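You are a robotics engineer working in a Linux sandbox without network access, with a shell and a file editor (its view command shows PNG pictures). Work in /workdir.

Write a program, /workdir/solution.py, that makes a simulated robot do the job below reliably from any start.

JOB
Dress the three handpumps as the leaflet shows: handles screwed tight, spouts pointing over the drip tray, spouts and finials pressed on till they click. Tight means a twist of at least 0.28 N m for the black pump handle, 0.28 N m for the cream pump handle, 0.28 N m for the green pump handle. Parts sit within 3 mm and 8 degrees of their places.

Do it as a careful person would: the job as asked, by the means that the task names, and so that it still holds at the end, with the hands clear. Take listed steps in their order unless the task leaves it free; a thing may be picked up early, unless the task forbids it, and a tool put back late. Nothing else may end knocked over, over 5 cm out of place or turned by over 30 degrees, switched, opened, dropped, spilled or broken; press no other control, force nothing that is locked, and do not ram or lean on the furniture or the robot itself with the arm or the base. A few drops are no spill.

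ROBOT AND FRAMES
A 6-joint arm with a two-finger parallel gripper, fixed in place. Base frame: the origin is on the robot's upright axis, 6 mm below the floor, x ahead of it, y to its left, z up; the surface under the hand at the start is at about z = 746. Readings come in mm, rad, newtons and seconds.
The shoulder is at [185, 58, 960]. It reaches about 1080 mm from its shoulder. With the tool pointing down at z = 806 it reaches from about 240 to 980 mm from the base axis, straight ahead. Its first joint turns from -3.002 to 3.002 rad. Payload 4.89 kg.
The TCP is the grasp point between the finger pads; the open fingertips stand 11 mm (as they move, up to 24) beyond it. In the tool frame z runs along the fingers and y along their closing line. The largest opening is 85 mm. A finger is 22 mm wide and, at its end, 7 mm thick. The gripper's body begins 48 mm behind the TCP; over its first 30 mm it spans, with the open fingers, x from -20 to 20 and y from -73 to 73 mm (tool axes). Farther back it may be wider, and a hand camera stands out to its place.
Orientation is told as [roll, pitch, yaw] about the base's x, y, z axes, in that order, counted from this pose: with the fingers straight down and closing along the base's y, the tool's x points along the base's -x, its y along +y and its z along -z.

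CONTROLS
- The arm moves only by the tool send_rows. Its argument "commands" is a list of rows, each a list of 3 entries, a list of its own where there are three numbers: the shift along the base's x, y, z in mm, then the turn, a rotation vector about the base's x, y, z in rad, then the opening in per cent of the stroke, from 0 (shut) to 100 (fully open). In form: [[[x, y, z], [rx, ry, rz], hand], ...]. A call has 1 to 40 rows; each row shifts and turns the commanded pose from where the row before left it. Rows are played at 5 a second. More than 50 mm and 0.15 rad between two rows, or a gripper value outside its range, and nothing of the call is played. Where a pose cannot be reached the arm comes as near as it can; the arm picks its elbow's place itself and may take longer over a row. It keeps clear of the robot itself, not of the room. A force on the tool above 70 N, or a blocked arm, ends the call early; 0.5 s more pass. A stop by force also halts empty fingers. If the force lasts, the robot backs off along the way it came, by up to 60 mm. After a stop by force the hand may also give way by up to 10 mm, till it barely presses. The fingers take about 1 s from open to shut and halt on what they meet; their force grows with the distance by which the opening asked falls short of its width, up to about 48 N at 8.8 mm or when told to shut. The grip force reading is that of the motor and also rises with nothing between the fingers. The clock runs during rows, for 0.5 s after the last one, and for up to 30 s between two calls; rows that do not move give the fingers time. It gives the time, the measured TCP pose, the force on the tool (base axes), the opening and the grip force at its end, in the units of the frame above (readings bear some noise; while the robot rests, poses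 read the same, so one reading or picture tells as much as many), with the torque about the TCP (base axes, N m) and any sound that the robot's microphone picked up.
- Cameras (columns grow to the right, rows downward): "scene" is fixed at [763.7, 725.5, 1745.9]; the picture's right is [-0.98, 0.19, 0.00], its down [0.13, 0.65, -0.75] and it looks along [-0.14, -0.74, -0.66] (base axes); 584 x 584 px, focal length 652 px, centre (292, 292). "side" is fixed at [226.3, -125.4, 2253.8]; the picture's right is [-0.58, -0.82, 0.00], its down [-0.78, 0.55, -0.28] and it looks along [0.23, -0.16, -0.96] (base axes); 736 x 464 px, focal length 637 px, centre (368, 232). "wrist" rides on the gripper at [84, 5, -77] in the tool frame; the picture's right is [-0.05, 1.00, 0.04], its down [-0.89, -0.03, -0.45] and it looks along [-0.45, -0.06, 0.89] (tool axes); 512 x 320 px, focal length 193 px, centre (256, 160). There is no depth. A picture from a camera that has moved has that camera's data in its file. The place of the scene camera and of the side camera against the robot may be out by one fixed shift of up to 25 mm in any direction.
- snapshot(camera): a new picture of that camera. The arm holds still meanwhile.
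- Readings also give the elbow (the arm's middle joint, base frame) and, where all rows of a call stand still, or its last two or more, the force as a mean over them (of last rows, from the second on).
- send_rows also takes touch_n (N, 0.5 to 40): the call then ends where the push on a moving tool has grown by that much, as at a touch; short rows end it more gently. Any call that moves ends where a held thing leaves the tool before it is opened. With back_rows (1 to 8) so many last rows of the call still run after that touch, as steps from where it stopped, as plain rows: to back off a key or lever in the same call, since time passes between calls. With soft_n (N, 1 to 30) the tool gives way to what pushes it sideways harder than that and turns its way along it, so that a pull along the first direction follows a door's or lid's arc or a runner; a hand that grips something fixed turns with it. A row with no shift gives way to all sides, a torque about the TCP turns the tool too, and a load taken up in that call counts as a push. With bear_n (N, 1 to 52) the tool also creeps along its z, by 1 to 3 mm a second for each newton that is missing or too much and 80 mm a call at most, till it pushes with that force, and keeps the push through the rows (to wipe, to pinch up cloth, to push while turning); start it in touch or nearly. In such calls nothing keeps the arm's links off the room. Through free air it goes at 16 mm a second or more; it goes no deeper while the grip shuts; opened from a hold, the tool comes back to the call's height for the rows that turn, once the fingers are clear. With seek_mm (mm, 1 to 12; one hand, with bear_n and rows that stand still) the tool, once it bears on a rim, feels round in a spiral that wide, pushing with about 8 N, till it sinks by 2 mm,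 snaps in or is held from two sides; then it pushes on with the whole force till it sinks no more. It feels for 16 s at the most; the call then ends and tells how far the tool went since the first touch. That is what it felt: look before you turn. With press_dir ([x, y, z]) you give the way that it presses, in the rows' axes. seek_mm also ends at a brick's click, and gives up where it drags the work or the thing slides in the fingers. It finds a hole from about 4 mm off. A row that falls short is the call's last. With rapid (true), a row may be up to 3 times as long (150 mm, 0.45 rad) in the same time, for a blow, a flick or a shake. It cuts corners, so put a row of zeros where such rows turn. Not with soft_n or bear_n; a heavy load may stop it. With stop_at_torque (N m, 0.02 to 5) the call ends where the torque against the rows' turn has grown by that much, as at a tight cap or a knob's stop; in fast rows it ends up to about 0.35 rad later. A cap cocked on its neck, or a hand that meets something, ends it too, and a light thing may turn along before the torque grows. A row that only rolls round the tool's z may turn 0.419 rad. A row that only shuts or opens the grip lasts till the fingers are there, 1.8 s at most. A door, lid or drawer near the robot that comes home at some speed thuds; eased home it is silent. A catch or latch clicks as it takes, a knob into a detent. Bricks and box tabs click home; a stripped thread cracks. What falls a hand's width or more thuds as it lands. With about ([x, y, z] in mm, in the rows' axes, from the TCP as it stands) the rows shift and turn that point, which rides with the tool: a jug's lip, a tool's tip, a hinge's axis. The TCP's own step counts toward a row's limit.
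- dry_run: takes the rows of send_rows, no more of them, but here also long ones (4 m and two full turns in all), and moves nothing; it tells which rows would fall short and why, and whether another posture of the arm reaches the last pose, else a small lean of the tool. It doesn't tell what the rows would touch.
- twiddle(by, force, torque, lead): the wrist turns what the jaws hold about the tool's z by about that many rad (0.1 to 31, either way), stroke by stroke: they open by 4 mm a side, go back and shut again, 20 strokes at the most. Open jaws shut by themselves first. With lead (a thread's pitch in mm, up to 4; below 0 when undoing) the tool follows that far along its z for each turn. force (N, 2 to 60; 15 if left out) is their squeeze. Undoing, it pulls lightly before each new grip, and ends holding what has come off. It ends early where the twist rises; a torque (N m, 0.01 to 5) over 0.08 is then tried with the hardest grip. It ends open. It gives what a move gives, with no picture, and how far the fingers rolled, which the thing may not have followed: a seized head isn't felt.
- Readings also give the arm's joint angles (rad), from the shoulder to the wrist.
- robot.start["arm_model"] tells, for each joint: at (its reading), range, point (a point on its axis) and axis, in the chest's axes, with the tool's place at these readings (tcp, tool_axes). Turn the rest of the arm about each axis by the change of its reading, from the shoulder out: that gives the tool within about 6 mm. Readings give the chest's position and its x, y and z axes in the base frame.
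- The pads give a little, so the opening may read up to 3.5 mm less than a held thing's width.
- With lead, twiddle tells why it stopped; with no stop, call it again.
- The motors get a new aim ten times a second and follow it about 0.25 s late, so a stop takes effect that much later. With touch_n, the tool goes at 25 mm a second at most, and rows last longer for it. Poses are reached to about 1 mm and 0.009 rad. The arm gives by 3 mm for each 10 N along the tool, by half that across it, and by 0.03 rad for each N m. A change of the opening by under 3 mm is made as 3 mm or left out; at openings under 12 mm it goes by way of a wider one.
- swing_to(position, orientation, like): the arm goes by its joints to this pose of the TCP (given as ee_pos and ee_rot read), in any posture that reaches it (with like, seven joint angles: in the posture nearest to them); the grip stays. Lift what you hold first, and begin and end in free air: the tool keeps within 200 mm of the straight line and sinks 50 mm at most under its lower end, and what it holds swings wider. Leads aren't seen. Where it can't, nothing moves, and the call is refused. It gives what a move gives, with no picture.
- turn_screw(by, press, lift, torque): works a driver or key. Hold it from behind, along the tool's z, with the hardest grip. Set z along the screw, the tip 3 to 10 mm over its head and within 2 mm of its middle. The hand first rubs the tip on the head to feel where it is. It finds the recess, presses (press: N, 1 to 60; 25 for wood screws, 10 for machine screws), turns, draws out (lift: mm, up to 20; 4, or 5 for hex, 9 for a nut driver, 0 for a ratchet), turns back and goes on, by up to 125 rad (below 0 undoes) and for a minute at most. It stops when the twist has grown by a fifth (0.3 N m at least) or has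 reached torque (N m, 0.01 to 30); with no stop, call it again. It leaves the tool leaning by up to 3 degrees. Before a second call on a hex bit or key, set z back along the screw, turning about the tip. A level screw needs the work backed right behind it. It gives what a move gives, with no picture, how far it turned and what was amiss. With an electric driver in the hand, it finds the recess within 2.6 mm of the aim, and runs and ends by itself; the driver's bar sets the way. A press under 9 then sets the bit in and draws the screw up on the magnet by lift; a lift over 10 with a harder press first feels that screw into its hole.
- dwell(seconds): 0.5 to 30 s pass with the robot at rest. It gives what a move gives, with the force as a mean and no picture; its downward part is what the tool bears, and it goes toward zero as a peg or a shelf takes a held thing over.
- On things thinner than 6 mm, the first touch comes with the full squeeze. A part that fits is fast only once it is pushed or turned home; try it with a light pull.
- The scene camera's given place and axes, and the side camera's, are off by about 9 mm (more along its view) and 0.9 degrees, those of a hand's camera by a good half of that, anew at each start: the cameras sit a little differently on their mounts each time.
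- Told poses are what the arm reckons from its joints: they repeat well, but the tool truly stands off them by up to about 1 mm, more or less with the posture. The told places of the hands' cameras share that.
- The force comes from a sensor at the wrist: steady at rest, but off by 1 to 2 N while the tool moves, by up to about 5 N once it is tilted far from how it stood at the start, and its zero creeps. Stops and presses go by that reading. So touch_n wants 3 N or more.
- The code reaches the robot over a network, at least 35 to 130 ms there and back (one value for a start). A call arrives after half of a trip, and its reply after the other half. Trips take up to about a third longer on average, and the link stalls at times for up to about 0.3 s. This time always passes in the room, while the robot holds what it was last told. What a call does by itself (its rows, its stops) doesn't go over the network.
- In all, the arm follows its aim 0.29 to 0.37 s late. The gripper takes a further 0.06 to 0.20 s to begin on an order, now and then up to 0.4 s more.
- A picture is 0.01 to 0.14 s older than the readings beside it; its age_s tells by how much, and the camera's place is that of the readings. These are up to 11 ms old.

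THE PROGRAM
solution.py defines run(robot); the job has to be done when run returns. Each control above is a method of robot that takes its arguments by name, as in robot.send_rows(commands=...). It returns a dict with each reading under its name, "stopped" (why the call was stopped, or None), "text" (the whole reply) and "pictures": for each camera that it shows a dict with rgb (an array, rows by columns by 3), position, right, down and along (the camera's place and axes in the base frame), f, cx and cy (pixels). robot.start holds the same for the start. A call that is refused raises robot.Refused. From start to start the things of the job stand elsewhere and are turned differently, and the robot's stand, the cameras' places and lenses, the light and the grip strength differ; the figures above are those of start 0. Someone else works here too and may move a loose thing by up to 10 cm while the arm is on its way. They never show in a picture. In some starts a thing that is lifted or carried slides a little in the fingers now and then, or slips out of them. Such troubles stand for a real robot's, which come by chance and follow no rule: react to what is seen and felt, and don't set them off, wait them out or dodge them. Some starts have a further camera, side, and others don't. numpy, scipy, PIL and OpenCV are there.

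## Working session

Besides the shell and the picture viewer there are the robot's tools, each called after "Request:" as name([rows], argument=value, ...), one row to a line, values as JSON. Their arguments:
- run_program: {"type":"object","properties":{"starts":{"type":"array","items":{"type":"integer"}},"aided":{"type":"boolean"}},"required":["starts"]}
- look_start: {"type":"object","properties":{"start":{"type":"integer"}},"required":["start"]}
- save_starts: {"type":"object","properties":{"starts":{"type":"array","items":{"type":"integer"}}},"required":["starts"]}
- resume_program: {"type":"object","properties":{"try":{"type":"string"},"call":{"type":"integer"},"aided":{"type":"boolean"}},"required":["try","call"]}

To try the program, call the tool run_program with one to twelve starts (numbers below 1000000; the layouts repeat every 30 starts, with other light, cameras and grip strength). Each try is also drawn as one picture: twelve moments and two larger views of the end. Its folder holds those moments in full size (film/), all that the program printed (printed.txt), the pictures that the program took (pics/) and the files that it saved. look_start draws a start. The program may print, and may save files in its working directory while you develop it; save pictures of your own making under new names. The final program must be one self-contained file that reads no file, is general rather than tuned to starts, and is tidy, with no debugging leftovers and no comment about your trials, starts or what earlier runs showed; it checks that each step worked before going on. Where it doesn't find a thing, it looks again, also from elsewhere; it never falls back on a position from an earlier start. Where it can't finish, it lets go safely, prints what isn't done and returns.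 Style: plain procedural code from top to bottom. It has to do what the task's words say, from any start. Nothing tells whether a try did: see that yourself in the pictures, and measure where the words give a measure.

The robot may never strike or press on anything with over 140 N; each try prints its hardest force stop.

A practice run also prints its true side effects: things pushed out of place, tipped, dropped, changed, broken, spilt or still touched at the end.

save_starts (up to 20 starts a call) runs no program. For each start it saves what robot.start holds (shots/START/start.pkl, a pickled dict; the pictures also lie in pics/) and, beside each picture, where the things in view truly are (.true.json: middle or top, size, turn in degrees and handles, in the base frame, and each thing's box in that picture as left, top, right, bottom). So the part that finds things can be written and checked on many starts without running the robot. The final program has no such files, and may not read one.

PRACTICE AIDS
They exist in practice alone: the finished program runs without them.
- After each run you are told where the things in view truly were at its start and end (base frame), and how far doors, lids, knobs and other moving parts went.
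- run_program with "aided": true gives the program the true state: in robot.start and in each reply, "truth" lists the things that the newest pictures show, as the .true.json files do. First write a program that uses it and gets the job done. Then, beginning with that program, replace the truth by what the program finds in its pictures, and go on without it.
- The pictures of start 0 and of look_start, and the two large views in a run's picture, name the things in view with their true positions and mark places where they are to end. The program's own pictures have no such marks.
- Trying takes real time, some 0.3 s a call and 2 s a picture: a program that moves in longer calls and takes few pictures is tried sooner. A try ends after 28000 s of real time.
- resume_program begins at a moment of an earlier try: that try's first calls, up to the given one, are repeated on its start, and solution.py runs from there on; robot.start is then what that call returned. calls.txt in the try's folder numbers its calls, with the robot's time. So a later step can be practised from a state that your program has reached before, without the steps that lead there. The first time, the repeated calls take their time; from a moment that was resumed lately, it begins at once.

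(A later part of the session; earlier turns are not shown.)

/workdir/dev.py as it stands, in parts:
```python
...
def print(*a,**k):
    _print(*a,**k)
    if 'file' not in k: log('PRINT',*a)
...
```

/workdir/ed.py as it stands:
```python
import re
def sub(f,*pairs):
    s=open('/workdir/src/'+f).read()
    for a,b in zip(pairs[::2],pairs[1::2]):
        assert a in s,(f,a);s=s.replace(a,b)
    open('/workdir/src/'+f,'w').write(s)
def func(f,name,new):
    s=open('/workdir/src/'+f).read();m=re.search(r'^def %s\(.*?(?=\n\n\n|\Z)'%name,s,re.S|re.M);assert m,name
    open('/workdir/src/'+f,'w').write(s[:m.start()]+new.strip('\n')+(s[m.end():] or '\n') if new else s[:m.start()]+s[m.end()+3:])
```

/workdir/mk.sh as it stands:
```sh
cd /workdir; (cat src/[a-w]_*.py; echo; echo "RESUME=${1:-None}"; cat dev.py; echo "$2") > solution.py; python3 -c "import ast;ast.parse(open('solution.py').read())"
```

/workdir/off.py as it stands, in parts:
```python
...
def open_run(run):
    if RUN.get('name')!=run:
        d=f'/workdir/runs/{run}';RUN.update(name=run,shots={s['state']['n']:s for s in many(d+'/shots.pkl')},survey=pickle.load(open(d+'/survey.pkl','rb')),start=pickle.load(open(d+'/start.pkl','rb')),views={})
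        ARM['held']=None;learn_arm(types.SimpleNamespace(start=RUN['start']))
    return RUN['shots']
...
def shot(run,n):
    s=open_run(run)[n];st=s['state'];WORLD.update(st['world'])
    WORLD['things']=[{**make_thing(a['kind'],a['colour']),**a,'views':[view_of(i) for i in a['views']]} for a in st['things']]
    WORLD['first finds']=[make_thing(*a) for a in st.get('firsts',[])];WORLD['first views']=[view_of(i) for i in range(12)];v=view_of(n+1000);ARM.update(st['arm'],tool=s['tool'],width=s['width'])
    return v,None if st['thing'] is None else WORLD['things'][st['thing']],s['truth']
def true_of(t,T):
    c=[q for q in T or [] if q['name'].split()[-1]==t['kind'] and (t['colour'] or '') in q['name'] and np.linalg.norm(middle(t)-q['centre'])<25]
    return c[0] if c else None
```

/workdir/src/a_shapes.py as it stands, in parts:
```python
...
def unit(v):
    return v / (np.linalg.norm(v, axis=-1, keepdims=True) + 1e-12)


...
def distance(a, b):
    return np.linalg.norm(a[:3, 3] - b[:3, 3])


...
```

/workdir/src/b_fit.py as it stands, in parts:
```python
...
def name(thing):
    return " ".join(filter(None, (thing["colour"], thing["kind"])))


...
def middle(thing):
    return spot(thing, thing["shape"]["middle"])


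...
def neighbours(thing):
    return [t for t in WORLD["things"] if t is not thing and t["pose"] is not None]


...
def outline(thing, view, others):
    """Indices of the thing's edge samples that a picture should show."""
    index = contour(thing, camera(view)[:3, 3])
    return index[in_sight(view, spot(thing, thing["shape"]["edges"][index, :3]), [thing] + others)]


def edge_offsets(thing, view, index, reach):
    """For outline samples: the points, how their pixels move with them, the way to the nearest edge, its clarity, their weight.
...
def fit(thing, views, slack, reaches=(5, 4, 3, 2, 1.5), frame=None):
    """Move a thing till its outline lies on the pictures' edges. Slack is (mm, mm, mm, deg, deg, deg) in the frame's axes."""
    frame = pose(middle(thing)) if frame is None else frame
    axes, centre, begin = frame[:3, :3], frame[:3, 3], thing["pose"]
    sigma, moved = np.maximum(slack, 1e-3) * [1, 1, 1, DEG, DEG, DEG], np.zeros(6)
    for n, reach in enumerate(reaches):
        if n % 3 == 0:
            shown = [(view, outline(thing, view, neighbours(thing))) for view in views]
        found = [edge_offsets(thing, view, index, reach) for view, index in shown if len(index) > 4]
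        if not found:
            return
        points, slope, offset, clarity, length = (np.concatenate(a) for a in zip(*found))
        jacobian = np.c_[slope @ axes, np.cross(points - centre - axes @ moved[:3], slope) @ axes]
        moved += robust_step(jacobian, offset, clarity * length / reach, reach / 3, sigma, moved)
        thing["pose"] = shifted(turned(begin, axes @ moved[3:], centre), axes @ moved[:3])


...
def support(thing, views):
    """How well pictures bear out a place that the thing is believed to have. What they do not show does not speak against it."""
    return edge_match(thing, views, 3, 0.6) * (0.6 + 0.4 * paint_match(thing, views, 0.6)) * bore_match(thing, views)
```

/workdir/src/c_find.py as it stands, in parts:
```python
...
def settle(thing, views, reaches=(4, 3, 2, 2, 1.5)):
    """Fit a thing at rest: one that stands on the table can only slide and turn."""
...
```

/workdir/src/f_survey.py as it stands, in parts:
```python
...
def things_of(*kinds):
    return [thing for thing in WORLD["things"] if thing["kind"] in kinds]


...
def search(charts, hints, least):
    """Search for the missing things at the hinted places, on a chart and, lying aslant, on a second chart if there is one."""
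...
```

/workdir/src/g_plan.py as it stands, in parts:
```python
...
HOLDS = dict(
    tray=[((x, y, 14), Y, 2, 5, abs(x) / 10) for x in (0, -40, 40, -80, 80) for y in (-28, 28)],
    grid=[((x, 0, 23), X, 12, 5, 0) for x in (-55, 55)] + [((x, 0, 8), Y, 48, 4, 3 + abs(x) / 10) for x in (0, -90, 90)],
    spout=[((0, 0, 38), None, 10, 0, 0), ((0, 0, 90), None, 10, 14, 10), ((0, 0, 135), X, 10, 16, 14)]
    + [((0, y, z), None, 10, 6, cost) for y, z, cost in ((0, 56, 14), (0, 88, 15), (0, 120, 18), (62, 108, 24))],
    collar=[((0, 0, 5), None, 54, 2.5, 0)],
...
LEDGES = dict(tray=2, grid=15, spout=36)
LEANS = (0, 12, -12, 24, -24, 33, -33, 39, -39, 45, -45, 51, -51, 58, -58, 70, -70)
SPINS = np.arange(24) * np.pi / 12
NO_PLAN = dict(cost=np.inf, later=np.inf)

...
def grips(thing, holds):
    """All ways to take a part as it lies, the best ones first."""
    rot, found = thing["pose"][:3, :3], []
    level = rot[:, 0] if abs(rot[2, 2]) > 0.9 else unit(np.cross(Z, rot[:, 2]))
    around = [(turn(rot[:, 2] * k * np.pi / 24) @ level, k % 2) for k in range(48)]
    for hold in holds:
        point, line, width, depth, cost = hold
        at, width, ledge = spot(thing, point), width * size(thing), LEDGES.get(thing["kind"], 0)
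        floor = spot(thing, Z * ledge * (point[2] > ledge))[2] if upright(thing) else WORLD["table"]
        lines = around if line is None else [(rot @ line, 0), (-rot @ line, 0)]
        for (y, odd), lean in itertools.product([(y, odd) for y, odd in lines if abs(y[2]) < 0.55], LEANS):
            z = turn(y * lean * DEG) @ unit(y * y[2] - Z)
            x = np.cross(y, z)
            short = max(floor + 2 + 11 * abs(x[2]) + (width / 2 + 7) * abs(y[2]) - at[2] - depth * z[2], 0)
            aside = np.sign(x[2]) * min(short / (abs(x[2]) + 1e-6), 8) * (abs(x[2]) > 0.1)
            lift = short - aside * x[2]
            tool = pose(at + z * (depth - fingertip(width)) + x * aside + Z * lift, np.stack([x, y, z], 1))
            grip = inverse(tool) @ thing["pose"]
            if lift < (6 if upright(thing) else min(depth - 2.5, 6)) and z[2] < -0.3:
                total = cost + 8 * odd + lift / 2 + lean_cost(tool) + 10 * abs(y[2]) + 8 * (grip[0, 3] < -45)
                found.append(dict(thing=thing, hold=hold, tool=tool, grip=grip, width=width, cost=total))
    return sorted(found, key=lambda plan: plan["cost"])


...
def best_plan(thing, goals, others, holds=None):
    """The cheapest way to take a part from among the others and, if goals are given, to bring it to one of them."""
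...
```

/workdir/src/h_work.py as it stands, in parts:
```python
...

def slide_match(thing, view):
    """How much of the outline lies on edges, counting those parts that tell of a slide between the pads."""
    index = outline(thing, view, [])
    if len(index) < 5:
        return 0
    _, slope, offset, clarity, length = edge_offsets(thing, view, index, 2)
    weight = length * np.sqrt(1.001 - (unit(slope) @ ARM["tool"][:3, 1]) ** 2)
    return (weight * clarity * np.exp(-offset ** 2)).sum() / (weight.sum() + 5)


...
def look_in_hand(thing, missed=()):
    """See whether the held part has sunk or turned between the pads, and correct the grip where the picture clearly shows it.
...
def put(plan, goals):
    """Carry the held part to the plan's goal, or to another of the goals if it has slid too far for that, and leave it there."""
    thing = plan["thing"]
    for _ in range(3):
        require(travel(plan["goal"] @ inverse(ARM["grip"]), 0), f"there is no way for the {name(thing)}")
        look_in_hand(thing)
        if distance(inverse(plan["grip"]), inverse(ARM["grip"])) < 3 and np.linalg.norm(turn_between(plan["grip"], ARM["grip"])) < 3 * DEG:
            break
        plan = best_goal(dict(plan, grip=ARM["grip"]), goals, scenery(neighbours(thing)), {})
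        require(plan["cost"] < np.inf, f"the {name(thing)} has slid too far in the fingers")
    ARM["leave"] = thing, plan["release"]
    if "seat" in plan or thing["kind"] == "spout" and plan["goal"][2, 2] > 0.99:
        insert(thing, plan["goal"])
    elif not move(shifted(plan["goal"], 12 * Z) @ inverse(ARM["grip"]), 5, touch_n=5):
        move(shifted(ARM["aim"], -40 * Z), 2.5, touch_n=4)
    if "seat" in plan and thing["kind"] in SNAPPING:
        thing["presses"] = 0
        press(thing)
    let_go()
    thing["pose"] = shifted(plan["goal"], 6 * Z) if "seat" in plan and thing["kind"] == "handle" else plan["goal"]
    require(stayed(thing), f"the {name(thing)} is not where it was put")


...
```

```bash
cd /workdir && export OMP_NUM_THREADS=1 OPENBLAS_NUM_THREADS=1 && cat > t39.py <<'E'
from off import *
import off
v,t,T=shot('042_start96',355)
t=[t for t in things_of('clip') if t['colour']=='blue'][0]
def go(tag):
    t0=time.time();p=best_plan(t,None,neighbours(t));print(tag,p['cost'],p.get('hold'),p.get('tool',np.eye(4))[:3,2],'%.1fs'%(time.time()-t0))
go('base')
L=off.LEANS
off.LEANS=tuple(range(-69,70,3));go('fine')
off.LEANS=L
H=list(HOLDS['clip'])
HOLDS['clip']=H+[((0,-35.5,58),X,66,6,14)];go('high across')
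HOLDS['clip']=H+[((x,-35.5,58),Y,3.6,5,14) for x in(0,-24,24)];go('high plate')
off.LEANS=tuple(range(-69,70,3));go('fine high plate')
print(t['shape']['skin'].min(0),t['shape']['skin'].max(0))
E
python3 t39.py; grep -n "clip" src/a_shapes.py; sed -n 1,200p src/f_survey.py
```

```text
base inf None [0. 0. 1.] 1.7s
fine 9.146302802506378 ((0, -35.5, 50), array([1., 0., 0.]), 66, 12, 8) [ 0.05 -0.09 -0.99] 4.6s
high across inf None [0. 0. 1.] 2.0s
high plate inf None [0. 0. 1.] 2.7s
fine high plate 9.146302802506378 ((0, -35.5, 50), array([1., 0., 0.]), 66, 12, 8) [ 0.05 -0.09 -0.99] 4.5s
[-33.  -37.3  -0. ] [33.  12.7 74. ]
135:    if kind == "clip":


# ---------------------------------------------------------------- surveying the table

CLIPS = ("red", "blue", "yellow")
HANDLES = ("black", "cream", "green")
SEARCH_ORDER = (["spout rack"], ["spout"], ["grid"], ["tray"], ["handle"], ["peg board"], ["clip"], ["collar"], ["ferrule", "finial"])
SURE = 0.45
TABLE = 744.0


def sweep():
    """Two rows of pictures from high above the table, taken with the hand facing opposite ways, which change each time."""
    scene = ARM["robot"].start["pictures"]["scene"]
    eye, along = np.array(scene["position"]), np.array(scene["along"])
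    bearing, height = heading(eye + along * (WORLD["table"] - eye[2]) / along[2] - ARM["base"]), WORLD["table"] + 365
    rows, ways = ([], []), (-1) ** WORLD["sweeps"] * np.array([1, -1])
    WORLD["sweeps"] += 1
    for views, radius, way, count in zip(rows, (720, 500), ways, (7, 5)):
        limits = np.arcsin(ARM["side"] / radius) + [-1.78, 1.78]
        for b in np.linspace(*np.clip(bearing + way * np.array([-50, 50]) * DEG, *limits), count):
            at = [*(ARM["base"][:2] + radius * np.array([np.cos(b), np.sin(b)])), height]
            if travel(hand_pose(at, b + way * 90 * DEG, -15 * DEG), 85):
                views.append(snap())
    return rows


def balance_white(views):
    """The fingers are a neutral grey, so they give the camera's colour cast."""
    masked = np.array([view["rgb"][views[0]["free"] == 0] for view in views])
    brightest = masked.sum(2).max(0)
    grey = masked[:, brightest < np.median(brightest)].mean((0, 1))
    WORLD["grey"] = grey / grey.mean()


def things_of(*kinds):
    return [thing for thing in WORLD["things"] if thing["kind"] in kinds]


def find_as_laid_out(chart, views):
    """Find the things that lie on the table, all afresh."""
    for thing in things_of(*sum(SEARCH_ORDER[2:], [])):
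        thing["pose"] = None
    for group in SEARCH_ORDER[2:]:
        assign(things_of(*group), offers(things_of(*group), chart, 0), views, 0.3)


def find_everything(out, back):
    kinds = ["plinth", "leaflet", "spout rack", "peg board", "tray", "grid"] + ["spout", "collar", "ferrule", "finial"] * 3
    WORLD["things"] = ([make_thing(kind) for kind in kinds] + [make_thing("clip", colour) for colour in CLIPS]
                       + [make_thing("handle", colour) for colour in HANDLES])
    plinth, leaflet, rack = WORLD["things"][:3]
    balance_white(out + back)
    find_plinth(plinth, out, back)
    find_leaflet(leaflet, plinth, out + back)
    chart = whole_chart(out + back)
    assign([rack], offers([rack], chart, 0), out + back, 0.25)
    if rack["pose"] is not None:
        find_spouts(things_of("spout"), rack, out + back)
    find_as_laid_out(chart, out + back)
    return WORLD["things"]


def set_table(height, view):
    """Take the table to be at this height, and the camera to sit so much higher on the hand that this view stays the same."""
    rise = height - WORLD["table"]
    WORLD.update(table=height, mount=WORLD["mount"] @ pose(rise * camera(view)[2, :3]))
    for thing in neighbours(None):
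        thing["pose"] = shifted(thing["pose"], rise * Z)


def measure_closely(plinth, views):
    """Close, slanted pictures of the plinth tell exactly how the camera sits and how high the table is."""
    set_table(TABLE, views[0])
    at, back, close, tried = spot(plinth, (0, 50, 50)), heading(plinth["pose"][:3, 1]), [], []
    for side, lean, span in ((-90, -25, 260), (-70, 30, 300), (0, 35, 270), (70, 30, 300), (90, -25, 260)):
        close += picture_of(at, back + side * DEG, lean, span)
    for table in TABLE + np.arange(-30, 31, 2):
        set_table(table, views[0])
        tried.append((edge_match(plinth, close, 4), table))
    table = max(tried)[1]
    set_table(table, views[0])
    calibrate([plinth], views + close, (6, 5, 4, 4, 3, 3, 2, 2, 1.5, 1.5))
    require(edge_match(plinth, close) > 0.5, "the plinth could not be measured")
    for view in views + close:
        mask_hand(view)
    for thing in neighbours(plinth):
        thing["pose"] = shifted(thing["pose"], Z * (WORLD["table"] - table))
        settle(thing, best_views(views + close, middle(thing), 6))
    find_as_laid_out(whole_chart(views), views + close)
    feet = np.vstack([skin(thing)[:, :2] for thing in neighbours(None) if thing["kind"] != "handle"])
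    WORLD["border"] = feet[ConvexHull(feet).vertices]


def missing():
    return [thing for thing in WORLD["things"] if thing["pose"] is None]


def forget_unseen(chart):
    """Check the loose things on a chart against its pictures. Those in doubt lose their places, which are given as hints."""
    hints = []
    for thing in neighbours(None):
        inside = np.abs((middle(thing)[:2] - chart["low"]) / CELL - np.array(chart["shape"]) / 2) < np.array(chart["shape"]) / 2 - 15
        if thing["kind"] in ("plinth", "leaflet") or thing.get("mounted") or not inside.all():
            continue
        if thing.get("doubted") or support(thing, best_views(chart["views"], middle(thing), 5)) < 0.4:
            hints.append(dict(thing, prior=1.25 if thing["score"] > SURE else 1.05))
            WORLD["ghosts"] += [middle(thing)] * int(thing["score"] <= SURE)
            thing.update(pose=None, doubted=False)
    return hints


def search(charts, hints, least):
    """Search for the missing things at the hinted places, on a chart and, lying aslant, on a second chart if there is one."""
    views, (plinth, rack) = charts[0]["views"], things_of("plinth", "spout rack")
    for group in SEARCH_ORDER:
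        things = [thing for thing in missing() if thing["kind"] in group]
        guesses = hints + [guess for k, chart in enumerate(charts) for guess in offers(things, chart, k + 1)]
        for foot in spout_holes(plinth, rack) if things and "spout" in group else []:
            guesses.append(dict(things[0], pose=standing_spout(things[0], foot, views)[1], prior=1.1))
        assign(things, guesses, views, least)


def look_again(thing, seats):
    """Look for a thing from several sides where it was last known, then from more sides, then all over the table."""
    hints, views, nearby = [], [], []
    if thing["pose"] is not None:
        thing["last"] = np.r_[middle(thing)[:2], (middle(thing)[2] + WORLD["table"]) / 2]
    for seat in [seat for seat in seats if "part" not in seat and "last" in thing][:1]:
        if np.hypot(*(middle(seat) - thing["last"])[:2]) < 50:
            hints.append(dict(seat, prior=1.25))
    for looks in (((-90, -10), (0, 0), (90, -10)), ((135, 10), (45, 20), (-45, 20), (-135, 10))) if "last" in thing else ():
        for side, lean in looks:
            views += picture_of(thing["last"], heading(thing["last"] - ARM["base"]) + side * DEG, lean, 340)
        if views:
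            nearby = [chart_round(views[:], thing["last"], 240)]
            hints += forget_unseen(nearby[0])
            search(nearby, hints, SURE)
            if not missing():
                return
    chart = whole_chart(views + sum(sweep(), []))
    hints += forget_unseen(chart)
    search([chart], hints, SURE)
    search([chart] + nearby, hints, 0.3)
    thing["doubted"] = False


def read_leaflet(leaflet, view):
    """The order of the clips and of the handles in the leaflet's drawing of the finished pumps, with how clearly it shows."""
    marks, readings = np.array([(-28, -13), (-1, -19), (25, -24), (-25, 19), (2, 15), (29, 10)]), []
    middles = np.mgrid[-75:12, 55:80].reshape(2, -1).T
    for scale in (0.92, 1, 1.08):
        across, up = (scale * marks[:, None] + middles).transpose(2, 0, 1)
        pixels = project(view, spot(leaflet, np.dstack([across, 0.498 * up, 0.867 * up])))[0]
        rgb, seen = sample(view["rgb"], pixels), sample(view["free"], pixels)
        alike = {colour: [cv2.blur(row.reshape(-1, 25), (5, 3)) for row in seen * likeness(rgb, colour)] for colour in CLIPS + HANDLES}
        readings += [(np.mean([alike[colour][k] for k, colour in enumerate(clips + handles)], axis=0).max(), clips, handles)
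                     for clips in itertools.permutations(CLIPS) for handles in itertools.permutations(HANDLES)]
    return max(readings)


def list_seats(plinth, clips, handles):
    """The parts as they are to sit on the plinth, in the leaflet's order."""
    places = [("tray", None, (0, 121.1, 6)), ("grid", None, (0, 121.1, 10.3))]
    plain = (None,) * 3
    for kind, colours, y, z in (("spout", plain, 55, 31.3), ("collar", plain, 0, 29.8), ("clip", clips, 0, 74.7),
                                ("ferrule", plain, 0, 90.8), ("handle", handles, 0, 119), ("finial", plain, 0, 273.6)):
        places += [(kind, colour, (x, y, z)) for colour, x in zip(colours, PUMPS)]
    return [dict(make_thing(kind, colour, pose(spot(plinth, at), plinth["pose"][:3, :3])), place=at) for kind, colour, at in places]


def survey(seats):
    """Find all things, read the leaflet and list the seats that are to be filled."""
    WORLD.update({"first finds": []}, table=TABLE, size=1.0, things=[], mount=np.eye(4))
    out, back = sweep()
    plinth, leaflet = find_everything(out, back)[:2]
    require(match(plinth, out + back) > 0.25, "the plinth was not found")
    measure_closely(plinth, out + back)
    WORLD["first views"], WORLD["first finds"] = out + back, [dict(thing) for thing in neighbours(None) if thing["score"] > 0.36]
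    drawing = spot(leaflet, (-45, 50, 87))
    readings = [read_leaflet(leaflet, view) for view in out + back]
    for side, lean, span in ((0, 30, 220), (30, 20, 280), (-30, 20, 280)):
        if max(readings)[0] < 0.9:
            readings += [read_leaflet(leaflet, view) for view in picture_of(drawing, heading(leaflet["pose"][:3, 1]) + side * DEG, lean, span)]
    require(max(readings)[0] > 0.7, "the leaflet could not be read")
    if missing():
        look_again(missing()[0], [])
    seats += list_seats(plinth, *max(readings)[1:])
```

```bash
cd /workdir && export OMP_NUM_THREADS=1 OPENBLAS_NUM_THREADS=1 && cat > t40.py <<'E'
"""partial matches in check shots"""
from off import *
import collections
M=collections.defaultdict(list)
for d in sorted(sum((glob.glob('runs/'+a+'/shots.pkl') for a in sys.argv[1:]),[])):
    run=d.split('/')[1];S=open_run(run)
    for n in sorted(S):
        st=S[n]['state']
        if st['tag']!='check' or st['things'][st['thing']]['kind'] not in('tray','grid','handle'): continue
        view,t,T=shot(run,n)
        settle(t,t['views']+[view],(3,2,2))
        q=true_of(t,T);e=np.linalg.norm((q['centre']-middle(t))[:2]) if q else 99
        i=outline(t,view,neighbours(t))
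        if len(i)<5: continue
        p,slope,o,c,l=edge_offsets(t,view,i,3);g=c*np.exp(-(o/1.8)**2)
        ax=t['pose'][:3,2 if t['kind']=='handle' else 0]
        w=l*(unit(slope)@ax)**2
        ends=((w*g).sum()+15)/(w.sum()+25)
        x=(p-middle(t))@ax/t['shape']['radius']
        th=[((l*g)[m].sum()+15)/(l[m].sum()+25) for m in(x<-.65,x>.65)]
        M[t['kind'],e<8].append((round(float(support(t,[view])),2),round(float(ends),2),round(float(min(th)),2),run,n,round(e)))
for k,m in M.items():
    print(k,len(m))
    if k[1]:
        for j in range(3): print('  ',sorted(a[j] for a in m)[:12])
    else:
        for a in m: print('  ',a)
E
python3 t40.py '04*' '039*' '038*'
```

```text
('tray', np.True_) 90
   [0.29, 0.43, 0.48, 0.53, 0.53, 0.53, 0.54, 0.57, 0.57, 0.57, 0.57, 0.59]
   [0.34, 0.41, 0.44, 0.44, 0.44, 0.45, 0.47, 0.48, 0.48, 0.5, 0.51, 0.51]
   [0.21, 0.39, 0.4, 0.41, 0.41, 0.45, 0.46, 0.46, 0.48, 0.49, 0.49, 0.5]
('grid', np.True_) 67
   [0.5, 0.53, 0.59, 0.6, 0.61, 0.61, 0.62, 0.63, 0.64, 0.64, 0.64, 0.65]
   [0.52, 0.52, 0.53, 0.54, 0.54, 0.54, 0.54, 0.56, 0.57, 0.58, 0.59, 0.59]
   [0.57, 0.58, 0.58, 0.6, 0.6, 0.6, 0.6, 0.6, 0.6, 0.6, 0.61, 0.62]
('handle', np.True_) 151
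   [0.43, 0.48, 0.51, 0.54, 0.57, 0.58, 0.58, 0.59, 0.59, 0.6, 0.61, 0.61]
   [0.5, 0.55, 0.55, 0.56, 0.57, 0.58, 0.58, 0.58, 0.58, 0.59, 0.61, 0.61]
   [0.3, 0.39, 0.39, 0.44, 0.46, 0.49, 0.49, 0.5, 0.53, 0.54, 0.54, 0.54]
('handle', False) 86
   (0.62, 0.63, 0.51, '038_start58', 506, 99)
   (0.64, 0.71, 0.6, '038_start58', 508, 99)
   (0.65, 0.68, 0.61, '038_start65', 556, 99)
   (0.72, 0.76, 0.58, '038_start65', 559, 99)
   (0.64, 0.71, 0.67, '038_start67', 554, 99)
   (0.73, 0.8, 0.66, '038_start67', 557, 99)
   (0.73, 0.75, 0.71, '038_start69', 610, 99)
   (0.79, 0.77, 0.71, '038_start69', 612, 99)
   (0.68, 0.71, 0.69, '038_start73', 568, 99)
   (0.71, 0.75, 0.6, '038_start73', 571, 99)
   (0.68, 0.69, 0.56, '038_start74', 59, 99)
   (0.68, 0.74, 0.55, '038_start74', 61, 99)
   (0.57, 0.56, 0.59, '038_start74', 571, 99)
   (0.75, 0.76, 0.66, '038_start74', 575, 99)
   (0.7, 0.69, 0.61, '038_start75', 533, 99)
   (0.72, 0.71, 0.58, '038_start75', 535, 99)
   (0.67, 0.69, 0.65, '038_start75', 558, 99)
   (0.7, 0.72, 0.7, '038_start75', 560, 99)
   (0.66, 0.68, 0.59, '040_start68', 552, 99)
   (0.69, 0.67, 0.64, '040_start68', 554, 99)
   (0.65, 0.7, 0.7, '040_start68', 575, 99)
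   (0.72, 0.72, 0.74, '040_start68', 577, 99)
   (0.69, 0.74, 0.67, '040_start76', 545, 99)
   (0.77, 0.79, 0.6, '040_start76', 547, 99)
   (0.62, 0.56, 0.66, '040_start77', 614, 99)
   (0.7, 0.66, 0.67, '040_start77', 617, 99)
   (0.51, 0.48, 0.4, '040_start77', 667, 99)
   (0.61, 0.59, 0.46, '040_start77', 670, 99)
   (0.57, 0.62, 0.51, '040_start77', 697, 99)
   (0.6, 0.68, 0.53, '040_start77', 699, 99)
   (0.59, 0.62, 0.59, '040_start77', 716, 99)
   (0.64, 0.68, 0.61, '040_start77', 720, 99)
   (0.64, 0.64, 0.68, '040_start79', 609, 99)
   (0.71, 0.7, 0.68, '040_start79', 613, 99)
   (0.7, 0.65, 0.64, '040_start84', 505, 99)
   (0.75, 0.74, 0.68, '040_start84', 509, 99)
   (0.62, 0.62, 0.49, '040_start86', 61, 99)
   (0.64, 0.73, 0.49, '040_start86', 63, 99)
   (0.63, 0.63, 0.66, '041_start79', 607, 99)
   (0.71, 0.7, 0.69, '041_start79', 609, 99)
   (0.68, 0.75, 0.6, '041_start81', 520, 99)
   (0.66, 0.63, 0.62, '041_start81', 523, 99)
   (0.69, 0.73, 0.68, '041_start81', 544, 99)
   (0.76, 0.75, 0.69, '041_start81', 548, 99)
   (0.61, 0.68, 0.6, '041_start85', 554, 99)
   (0.58, 0.59, 0.55, '041_start85', 556, 99)
   (0.62, 0.63, 0.63, '041_start85', 577, 99)
   (0.72, 0.75, 0.67, '041_start85', 579, 99)
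   (0.62, 0.63, 0.43, '041_start86', 61, 99)
   (0.62, 0.67, 0.48, '041_start86', 63, 99)
   (0.53, 0.54, 0.55, '041_start86', 775, 99)
   (0.64, 0.63, 0.63, '041_start86', 777, 99)
   (0.7, 0.7, 0.6, '041_start88', 645, 99)
   (0.71, 0.76, 0.67, '041_start88', 647, 99)
   (0.63, 0.6, 0.55, '041_start90', 552, 99)
   (0.74, 0.74, 0.64, '041_start90', 554, 99)
   (0.64, 0.64, 0.53, '042_start87', 594, 99)
   (0.37, 0.6, 0.6, '042_start87', 598, 99)
   (0.61, 0.68, 0.67, '042_start87', 641, 99)
   (0.36, 0.64, 0.6, '042_start87', 643, 99)
   (0.59, 0.62, 0.58, '042_start87', 688, 99)
   (0.7, 0.75, 0.63, '042_start87', 690, 99)
   (0.56, 0.61, 0.54, '042_start87', 713, 99)
   (0.61, 0.6, 0.59, '042_start87', 715, 99)
   (0.68, 0.72, 0.7, '042_start89', 583, 99)
   (0.75, 0.73, 0.63, '042_start89', 586, 99)
   (0.66, 0.7, 0.61, '042_start91', 319, 99)
   (0.65, 0.64, 0.45, '042_start91', 322, 99)
   (0.61, 0.67, 0.57, '042_start91', 621, 99)
   (0.7, 0.74, 0.64, '042_start91', 624, 99)
   (0.6, 0.56, 0.46, '042_start92', 36, 99)
   (0.62, 0.59, 0.5, '042_start92', 38, 99)
   (0.57, 0.61, 0.6, '042_start92', 594, 99)
   (0.66, 0.67, 0.65, '042_start92', 598, 99)
   (0.64, 0.71, 0.55, '042_start93', 63, 99)
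   (0.61, 0.71, 0.52, '042_start93', 65, 99)
   (0.63, 0.65, 0.62, '042_start93', 644, 99)
   (0.71, 0.77, 0.61, '042_start93', 648, 99)
   (0.7, 0.74, 0.68, '042_start94', 551, 99)
   (0.73, 0.76, 0.64, '042_start94', 553, 99)
   (0.65, 0.66, 0.61, '042_start95', 647, 99)
   (0.74, 0.76, 0.67, '042_start95', 652, 99)
   (0.75, 0.76, 0.66, '042_start96', 36, 99)
   (0.71, 0.76, 0.63, '042_start96', 38, 99)
   (0.64, 0.69, 0.55, '042_start96', 648, 99)
   (0.72, 0.72, 0.67, '042_start96', 650, 99)
('tray', False) 5
   (0.37, 0.6, 0.18, '038_start68', 64, 99)
   (0.05, 0.6, 0.35, '040_start79', 90, 99)
   (0.61, 0.16, 0.35, '040_start81', 455, 15)
   (0.07, 0.6, 0.31, '042_start94', 39, 99)
   (0.57, 0.6, 0.44, '042_start95', 86, 99)
('grid', False) 1
   (0.17, 0.2, 0.16, '042_start91', 119, 99)
```

```bash
cd /workdir && export OMP_NUM_THREADS=1 OPENBLAS_NUM_THREADS=1 && cat > t41.py <<'E'
"""look_in_hand with and without occluders"""
from off import *
import off,inspect as I
src=open('src/h_work.py').read()
import re
f=re.search(r'^def slide_match\(.*?(?=\n\n\n)',src,re.S|re.M)[0]
exec(f.replace('slide_match','sm0').replace('neighbours(thing)','[]'),off.__dict__);exec(f.replace('slide_match','sm1').replace('view, [])','view, neighbours(thing))'),off.__dict__)
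c=0
for d in sorted(sum((glob.glob('runs/'+a+'/shots.pkl') for a in sys.argv[1:]),[])):
    run=d.split('/')[1];S=open_run(run)
    for n in sorted(S):
        st=S[n]['state']
        if st['tag']!='inhand': continue
        view,t,T=shot(run,n);b=t['pose'];off.snap=lambda:view
        if len(outline(t,view,[]))-len(outline(t,view,neighbours(t)))<3: off.snap=snap;continue
        R=[]
        for off.slide_match in(off.sm0,off.sm1):
            t['pose']=b;look_in_hand(t);R.append(t['pose'])
        off.snap=snap;c+=1
        if distance(*R)>.1:
            print(run,n,name(t),[(r-b)[:3,3] for r in R],flush=True)
print(c)
E
timeout 570 python3 t41.py '042*' '041*'
```

```text
041_start89 159 spout [array([0., 0., 0.]), array([ 1.34,  1.46, -2.96])]
042_start87 458 ferrule [array([0., 0., 0.]), array([-0.04,  0.05, -2.99])]
042_start89 181 spout [array([0., 0., 0.]), array([-1.33, -1.47,  0.05])]
57
```

```bash
cd /workdir && grep -E "^ *(159) " runs/041_start89/log.txt | cut -c1-220; grep -E "^ *(45[0-9]|46[0-9]) .*(inhand|SLID|INSERTED)" runs/042_start87/log.txt | cut -c1-220;  grep -E "(inhand|SLID|INSERTED) spout" runs/042_start89/log.txt | cut -c1-220;  grep -E "(inhand|SLID|INSERTED) spout" runs/041_start89/log.txt | cut -c1-220 | head -12
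```

```text
 159  415.5 inhand spout moved(tool) [0. 0. 0.] [0. 0. 0.] edge 0.55 paint 0.69 TRUE-est(tool) [ 7.1 -1.4 19.8] tilt 2/0 yaw -2
 458 1066.8 inhand ferrule moved(tool) [0. 0. 0.] [0. 0. 0.] edge 0.60 paint 0.38 TRUE-est(tool) [ 0.2 -0.3 -0.2] tilt 0/0 yaw 162
 461 1074.7 inhand ferrule moved(tool) [ 0. -0.  0.] [ 0. -0. -0.] edge 0.65 paint 0.82 TRUE-est(tool) [-0.   0.1  0.3] tilt 0/0 yaw 162
 463 1077.4 inhand ferrule moved(tool) [-0.  0. -0.] [-0. -0. -0.] edge 0.69 paint 0.74 TRUE-est(tool) [ 0.2 -0.   0.4] tilt 0/0 yaw 162
 465 1083.6 INSERTED ferrule [ 0.1 -0.2  0.2] [-0.4 -0.2  0.1]
 135  365.3 inhand spout moved(tool) [0. 0. 0.] [0. 0. 0.] edge 0.69 paint 0.69 TRUE-est(tool) [-0.4  0.5 -1.6] tilt 1/0 yaw 0
 138  373.1 inhand spout moved(tool) [0. 0. 0.] [0. 0. 0.] edge 0.66 paint 0.69 TRUE-est(tool) [-0.9  0.2 -1.9] tilt 1/0 yaw 0
 140  375.8 inhand spout moved(tool) [-0. -0.  0.] [0. 0. 0.] edge 0.54 paint 0.65 TRUE-est(tool) [-0.2 -0.3 -1.5] tilt 1/0 yaw 0
 149  393.5 INSERTED spout [-0.  -0.4  1.9] [ 0.7 -0.9 -0.9]
 174  448.5 SLID spout [ 1.5  0.  -2.4] 
 174  448.5 inhand spout moved(tool) [ 1.5  0.  -2.4] [-0. -3.  0.] edge 0.67 paint 0.68 
 177  455.3 inhand spout moved(tool) [0. 0. 0.] [0. 0. 0.] edge 0.62 paint 0.62 
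 179  458.2 inhand spout moved(tool) [0. 0. 0.] [0. 0. 0.] edge 0.62 paint 0.61 
 181  461.1 inhand spout moved(tool) [0. 0. 0.] [0. 0. 0.] edge 0.52 paint 0.58 
 190  479.9 INSERTED spout [0.5 0.2 2.1] [-0.6  0.1 -0.3]
 214  523.3 SLID spout [ 9.8  0.1 13. ] 
 214  523.3 inhand spout moved(tool) [ 9.8  0.1 13. ] [ 0.  -4.4 -0. ] edge 0.62 paint 0.88 
 217  529.6 SLID spout [-4.5 -0.   7.3] 
 217  529.6 inhand spout moved(tool) [-4.5 -0.   7.3] [ 0.   8.9 -0. ] edge 0.59 paint 0.72 
 220  533.5 inhand spout moved(tool) [0. 0. 0.] [0. 0. 0.] edge 0.59 paint 0.67 
 222  536.3 SLID spout [ -5.3  -0.1 -20.2] 
 222  536.3 inhand spout moved(tool) [ -5.3  -0.1 -20.2] [-0.  -4.5  0. ] edge 0.55 paint 0.68 
 224  539.1 INSERTED spout [ 0.1  1.1 36.7] [ 2.1 -2.1  0.2]
 227  545.2 inhand spout moved(tool) [0. 0. 0.] [ 0.  0. -0.] edge 0.34 paint 0.69 
 229  548.3 SLID spout [ 5.2  0.1 20.2] 
 229  548.3 inhand spout moved(tool) [ 5.2  0.1 20.2] [ 0.   4.5 -0. ] edge 0.60 paint 0.71 
 236  590.7 INSERTED spout [-2.3  0.5  4.1] [ 0.1  0.2 -0.3]
 259  644.3 inhand spout moved(tool) [0. 0. 0.] [0. 0. 0.] edge 0.64 paint 0.74 
 262  650.6 inhand spout moved(tool) [-0. -0.  0.] [-0. -0. -0.] edge 0.63 paint 0.84 
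 264  653.5 inhand spout moved(tool) [-0.  0.  0.] [0. 0. 0.] edge 0.67 paint 0.74 
 271  664.1 INSERTED spout [0.1 0.1 0.8] [-0.3 -0.2  0.3]
 147  378.6 inhand spout moved(tool) [0. 0. 0.] [0. 0. 0.] edge 0.30 paint 0.81 TRUE-est(tool) [ 6.9 -0.6 22. ] tilt 4/0 yaw -3
 149  380.8 inhand spout moved(tool) [0. 0. 0.] [0. 0. 0.] edge 0.51 paint 0.68 TRUE-est(tool) [ 7.2 -1.4 21.3] tilt 4/0 yaw -2
 159  415.5 inhand spout moved(tool) [0. 0. 0.] [0. 0. 0.] edge 0.55 paint 0.69 TRUE-est(tool) [ 7.1 -1.4 19.8] tilt 2/0 yaw -2
 168  441.8 inhand spout moved(tool) [ 0.  0. -0.] [-0.  0. -0.] edge 0.57 paint 0.69 TRUE-est(tool) [ 7.  -0.8 19.2] tilt 1/0 yaw -1
 175  482.7 INSERTED spout [ 0.9 -0.6 32.3] [ 1.4 -0.1 -2.3]
 178  489.5 inhand spout moved(tool) [-0. -0. -0.] [-0. -0.  0.] edge 0.37 paint 0.74 TRUE-est(tool) [ 6.9 -0.8 20.6] tilt 3/1 yaw -0
 180  493.0 inhand spout moved(tool) [-0.  0.  0.] [0. 0. 0.] edge 0.37 paint 0.49 TRUE-est(tool) [ 6.5 -0.3 20. ] tilt 2/0 yaw -0
 189  535.1 inhand spout moved(tool) [ 0. -0. -0.] [ 0. -0.  0.] edge 0.38 paint 0.55 TRUE-est(tool) [ 5.3  0.9 17.5] tilt 3/2 yaw 1
 198  561.9 SLID spout [ 4.1  0.  -5.8] TRUE-est(tool) [ 1.5  0.1 22.9] tilt 1/7 yaw 2
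 198  561.9 inhand spout moved(tool) [ 4.1  0.  -5.8] [-0.  -7.5  0. ] edge 0.41 paint 0.47 TRUE-est(tool) [ 1.5  0.1 22.9] tilt 1/7 yaw 2
 205  592.5 INSERTED spout [-1.  -3.  33.3] [2.2 2.2 0.2]
 208  597.3 SLID spout [-4.1 -0.   5.8] TRUE-est(tool) [6.5 0.1 9.1] tilt 4/8 yaw -1
```

```bash
cd /workdir && export OMP_NUM_THREADS=1 OPENBLAS_NUM_THREADS=1 && pkill -f t32.py; cat > e9.py <<'E'
from ed import *
sub('g_plan.py','''LEANS = (0, 12, -12, 24, -24, 33, -33, 39, -39, 45, -45, 51, -51, 58, -58, 70, -70)
''','''LEANS = (0, 12, -12, 24, -24, 33, -33, 39, -39, 45, -45, 51, -51, 58, -58, 70, -70)
SPARE_LEANS = (4, -4, 8, -8, 18, -18, 29, -29)
''','''if abs(y[2]) < 0.55], LEANS):''','''if abs(y[2]) < 0.55], LEANS + SPARE_LEANS):''',
'''cost + 8 * odd + lift''','''cost + 8 * odd + 10 * (lean in SPARE_LEANS) + lift''')
E
PYTHONPATH=. python3 e9.py; python3 t39.py | head -1; grep -n "SPARE" src/*.py; sh mk.sh
```

```text
base 19.022232036149088 ((0, -35.5, 50), array([1., 0., 0.]), 66, 12, 8) [ 0.07 -0.12 -0.99] 3.3s
src/g_plan.py:21:SPARE_LEANS = (4, -4, 8, -8, 18, -18, 29, -29)
src/g_plan.py:48:        for (y, odd), lean in itertools.product([(y, odd) for y, odd in lines if abs(y[2]) < 0.55], LEANS + SPARE_LEANS):
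src/g_plan.py:57:                total = cost + 8 * odd + 10 * (lean in SPARE_LEANS) + lift / 2 + lean_cost(tool) + 10 * abs(y[2]) + 8 * (grip[0, 3] < -45)
```

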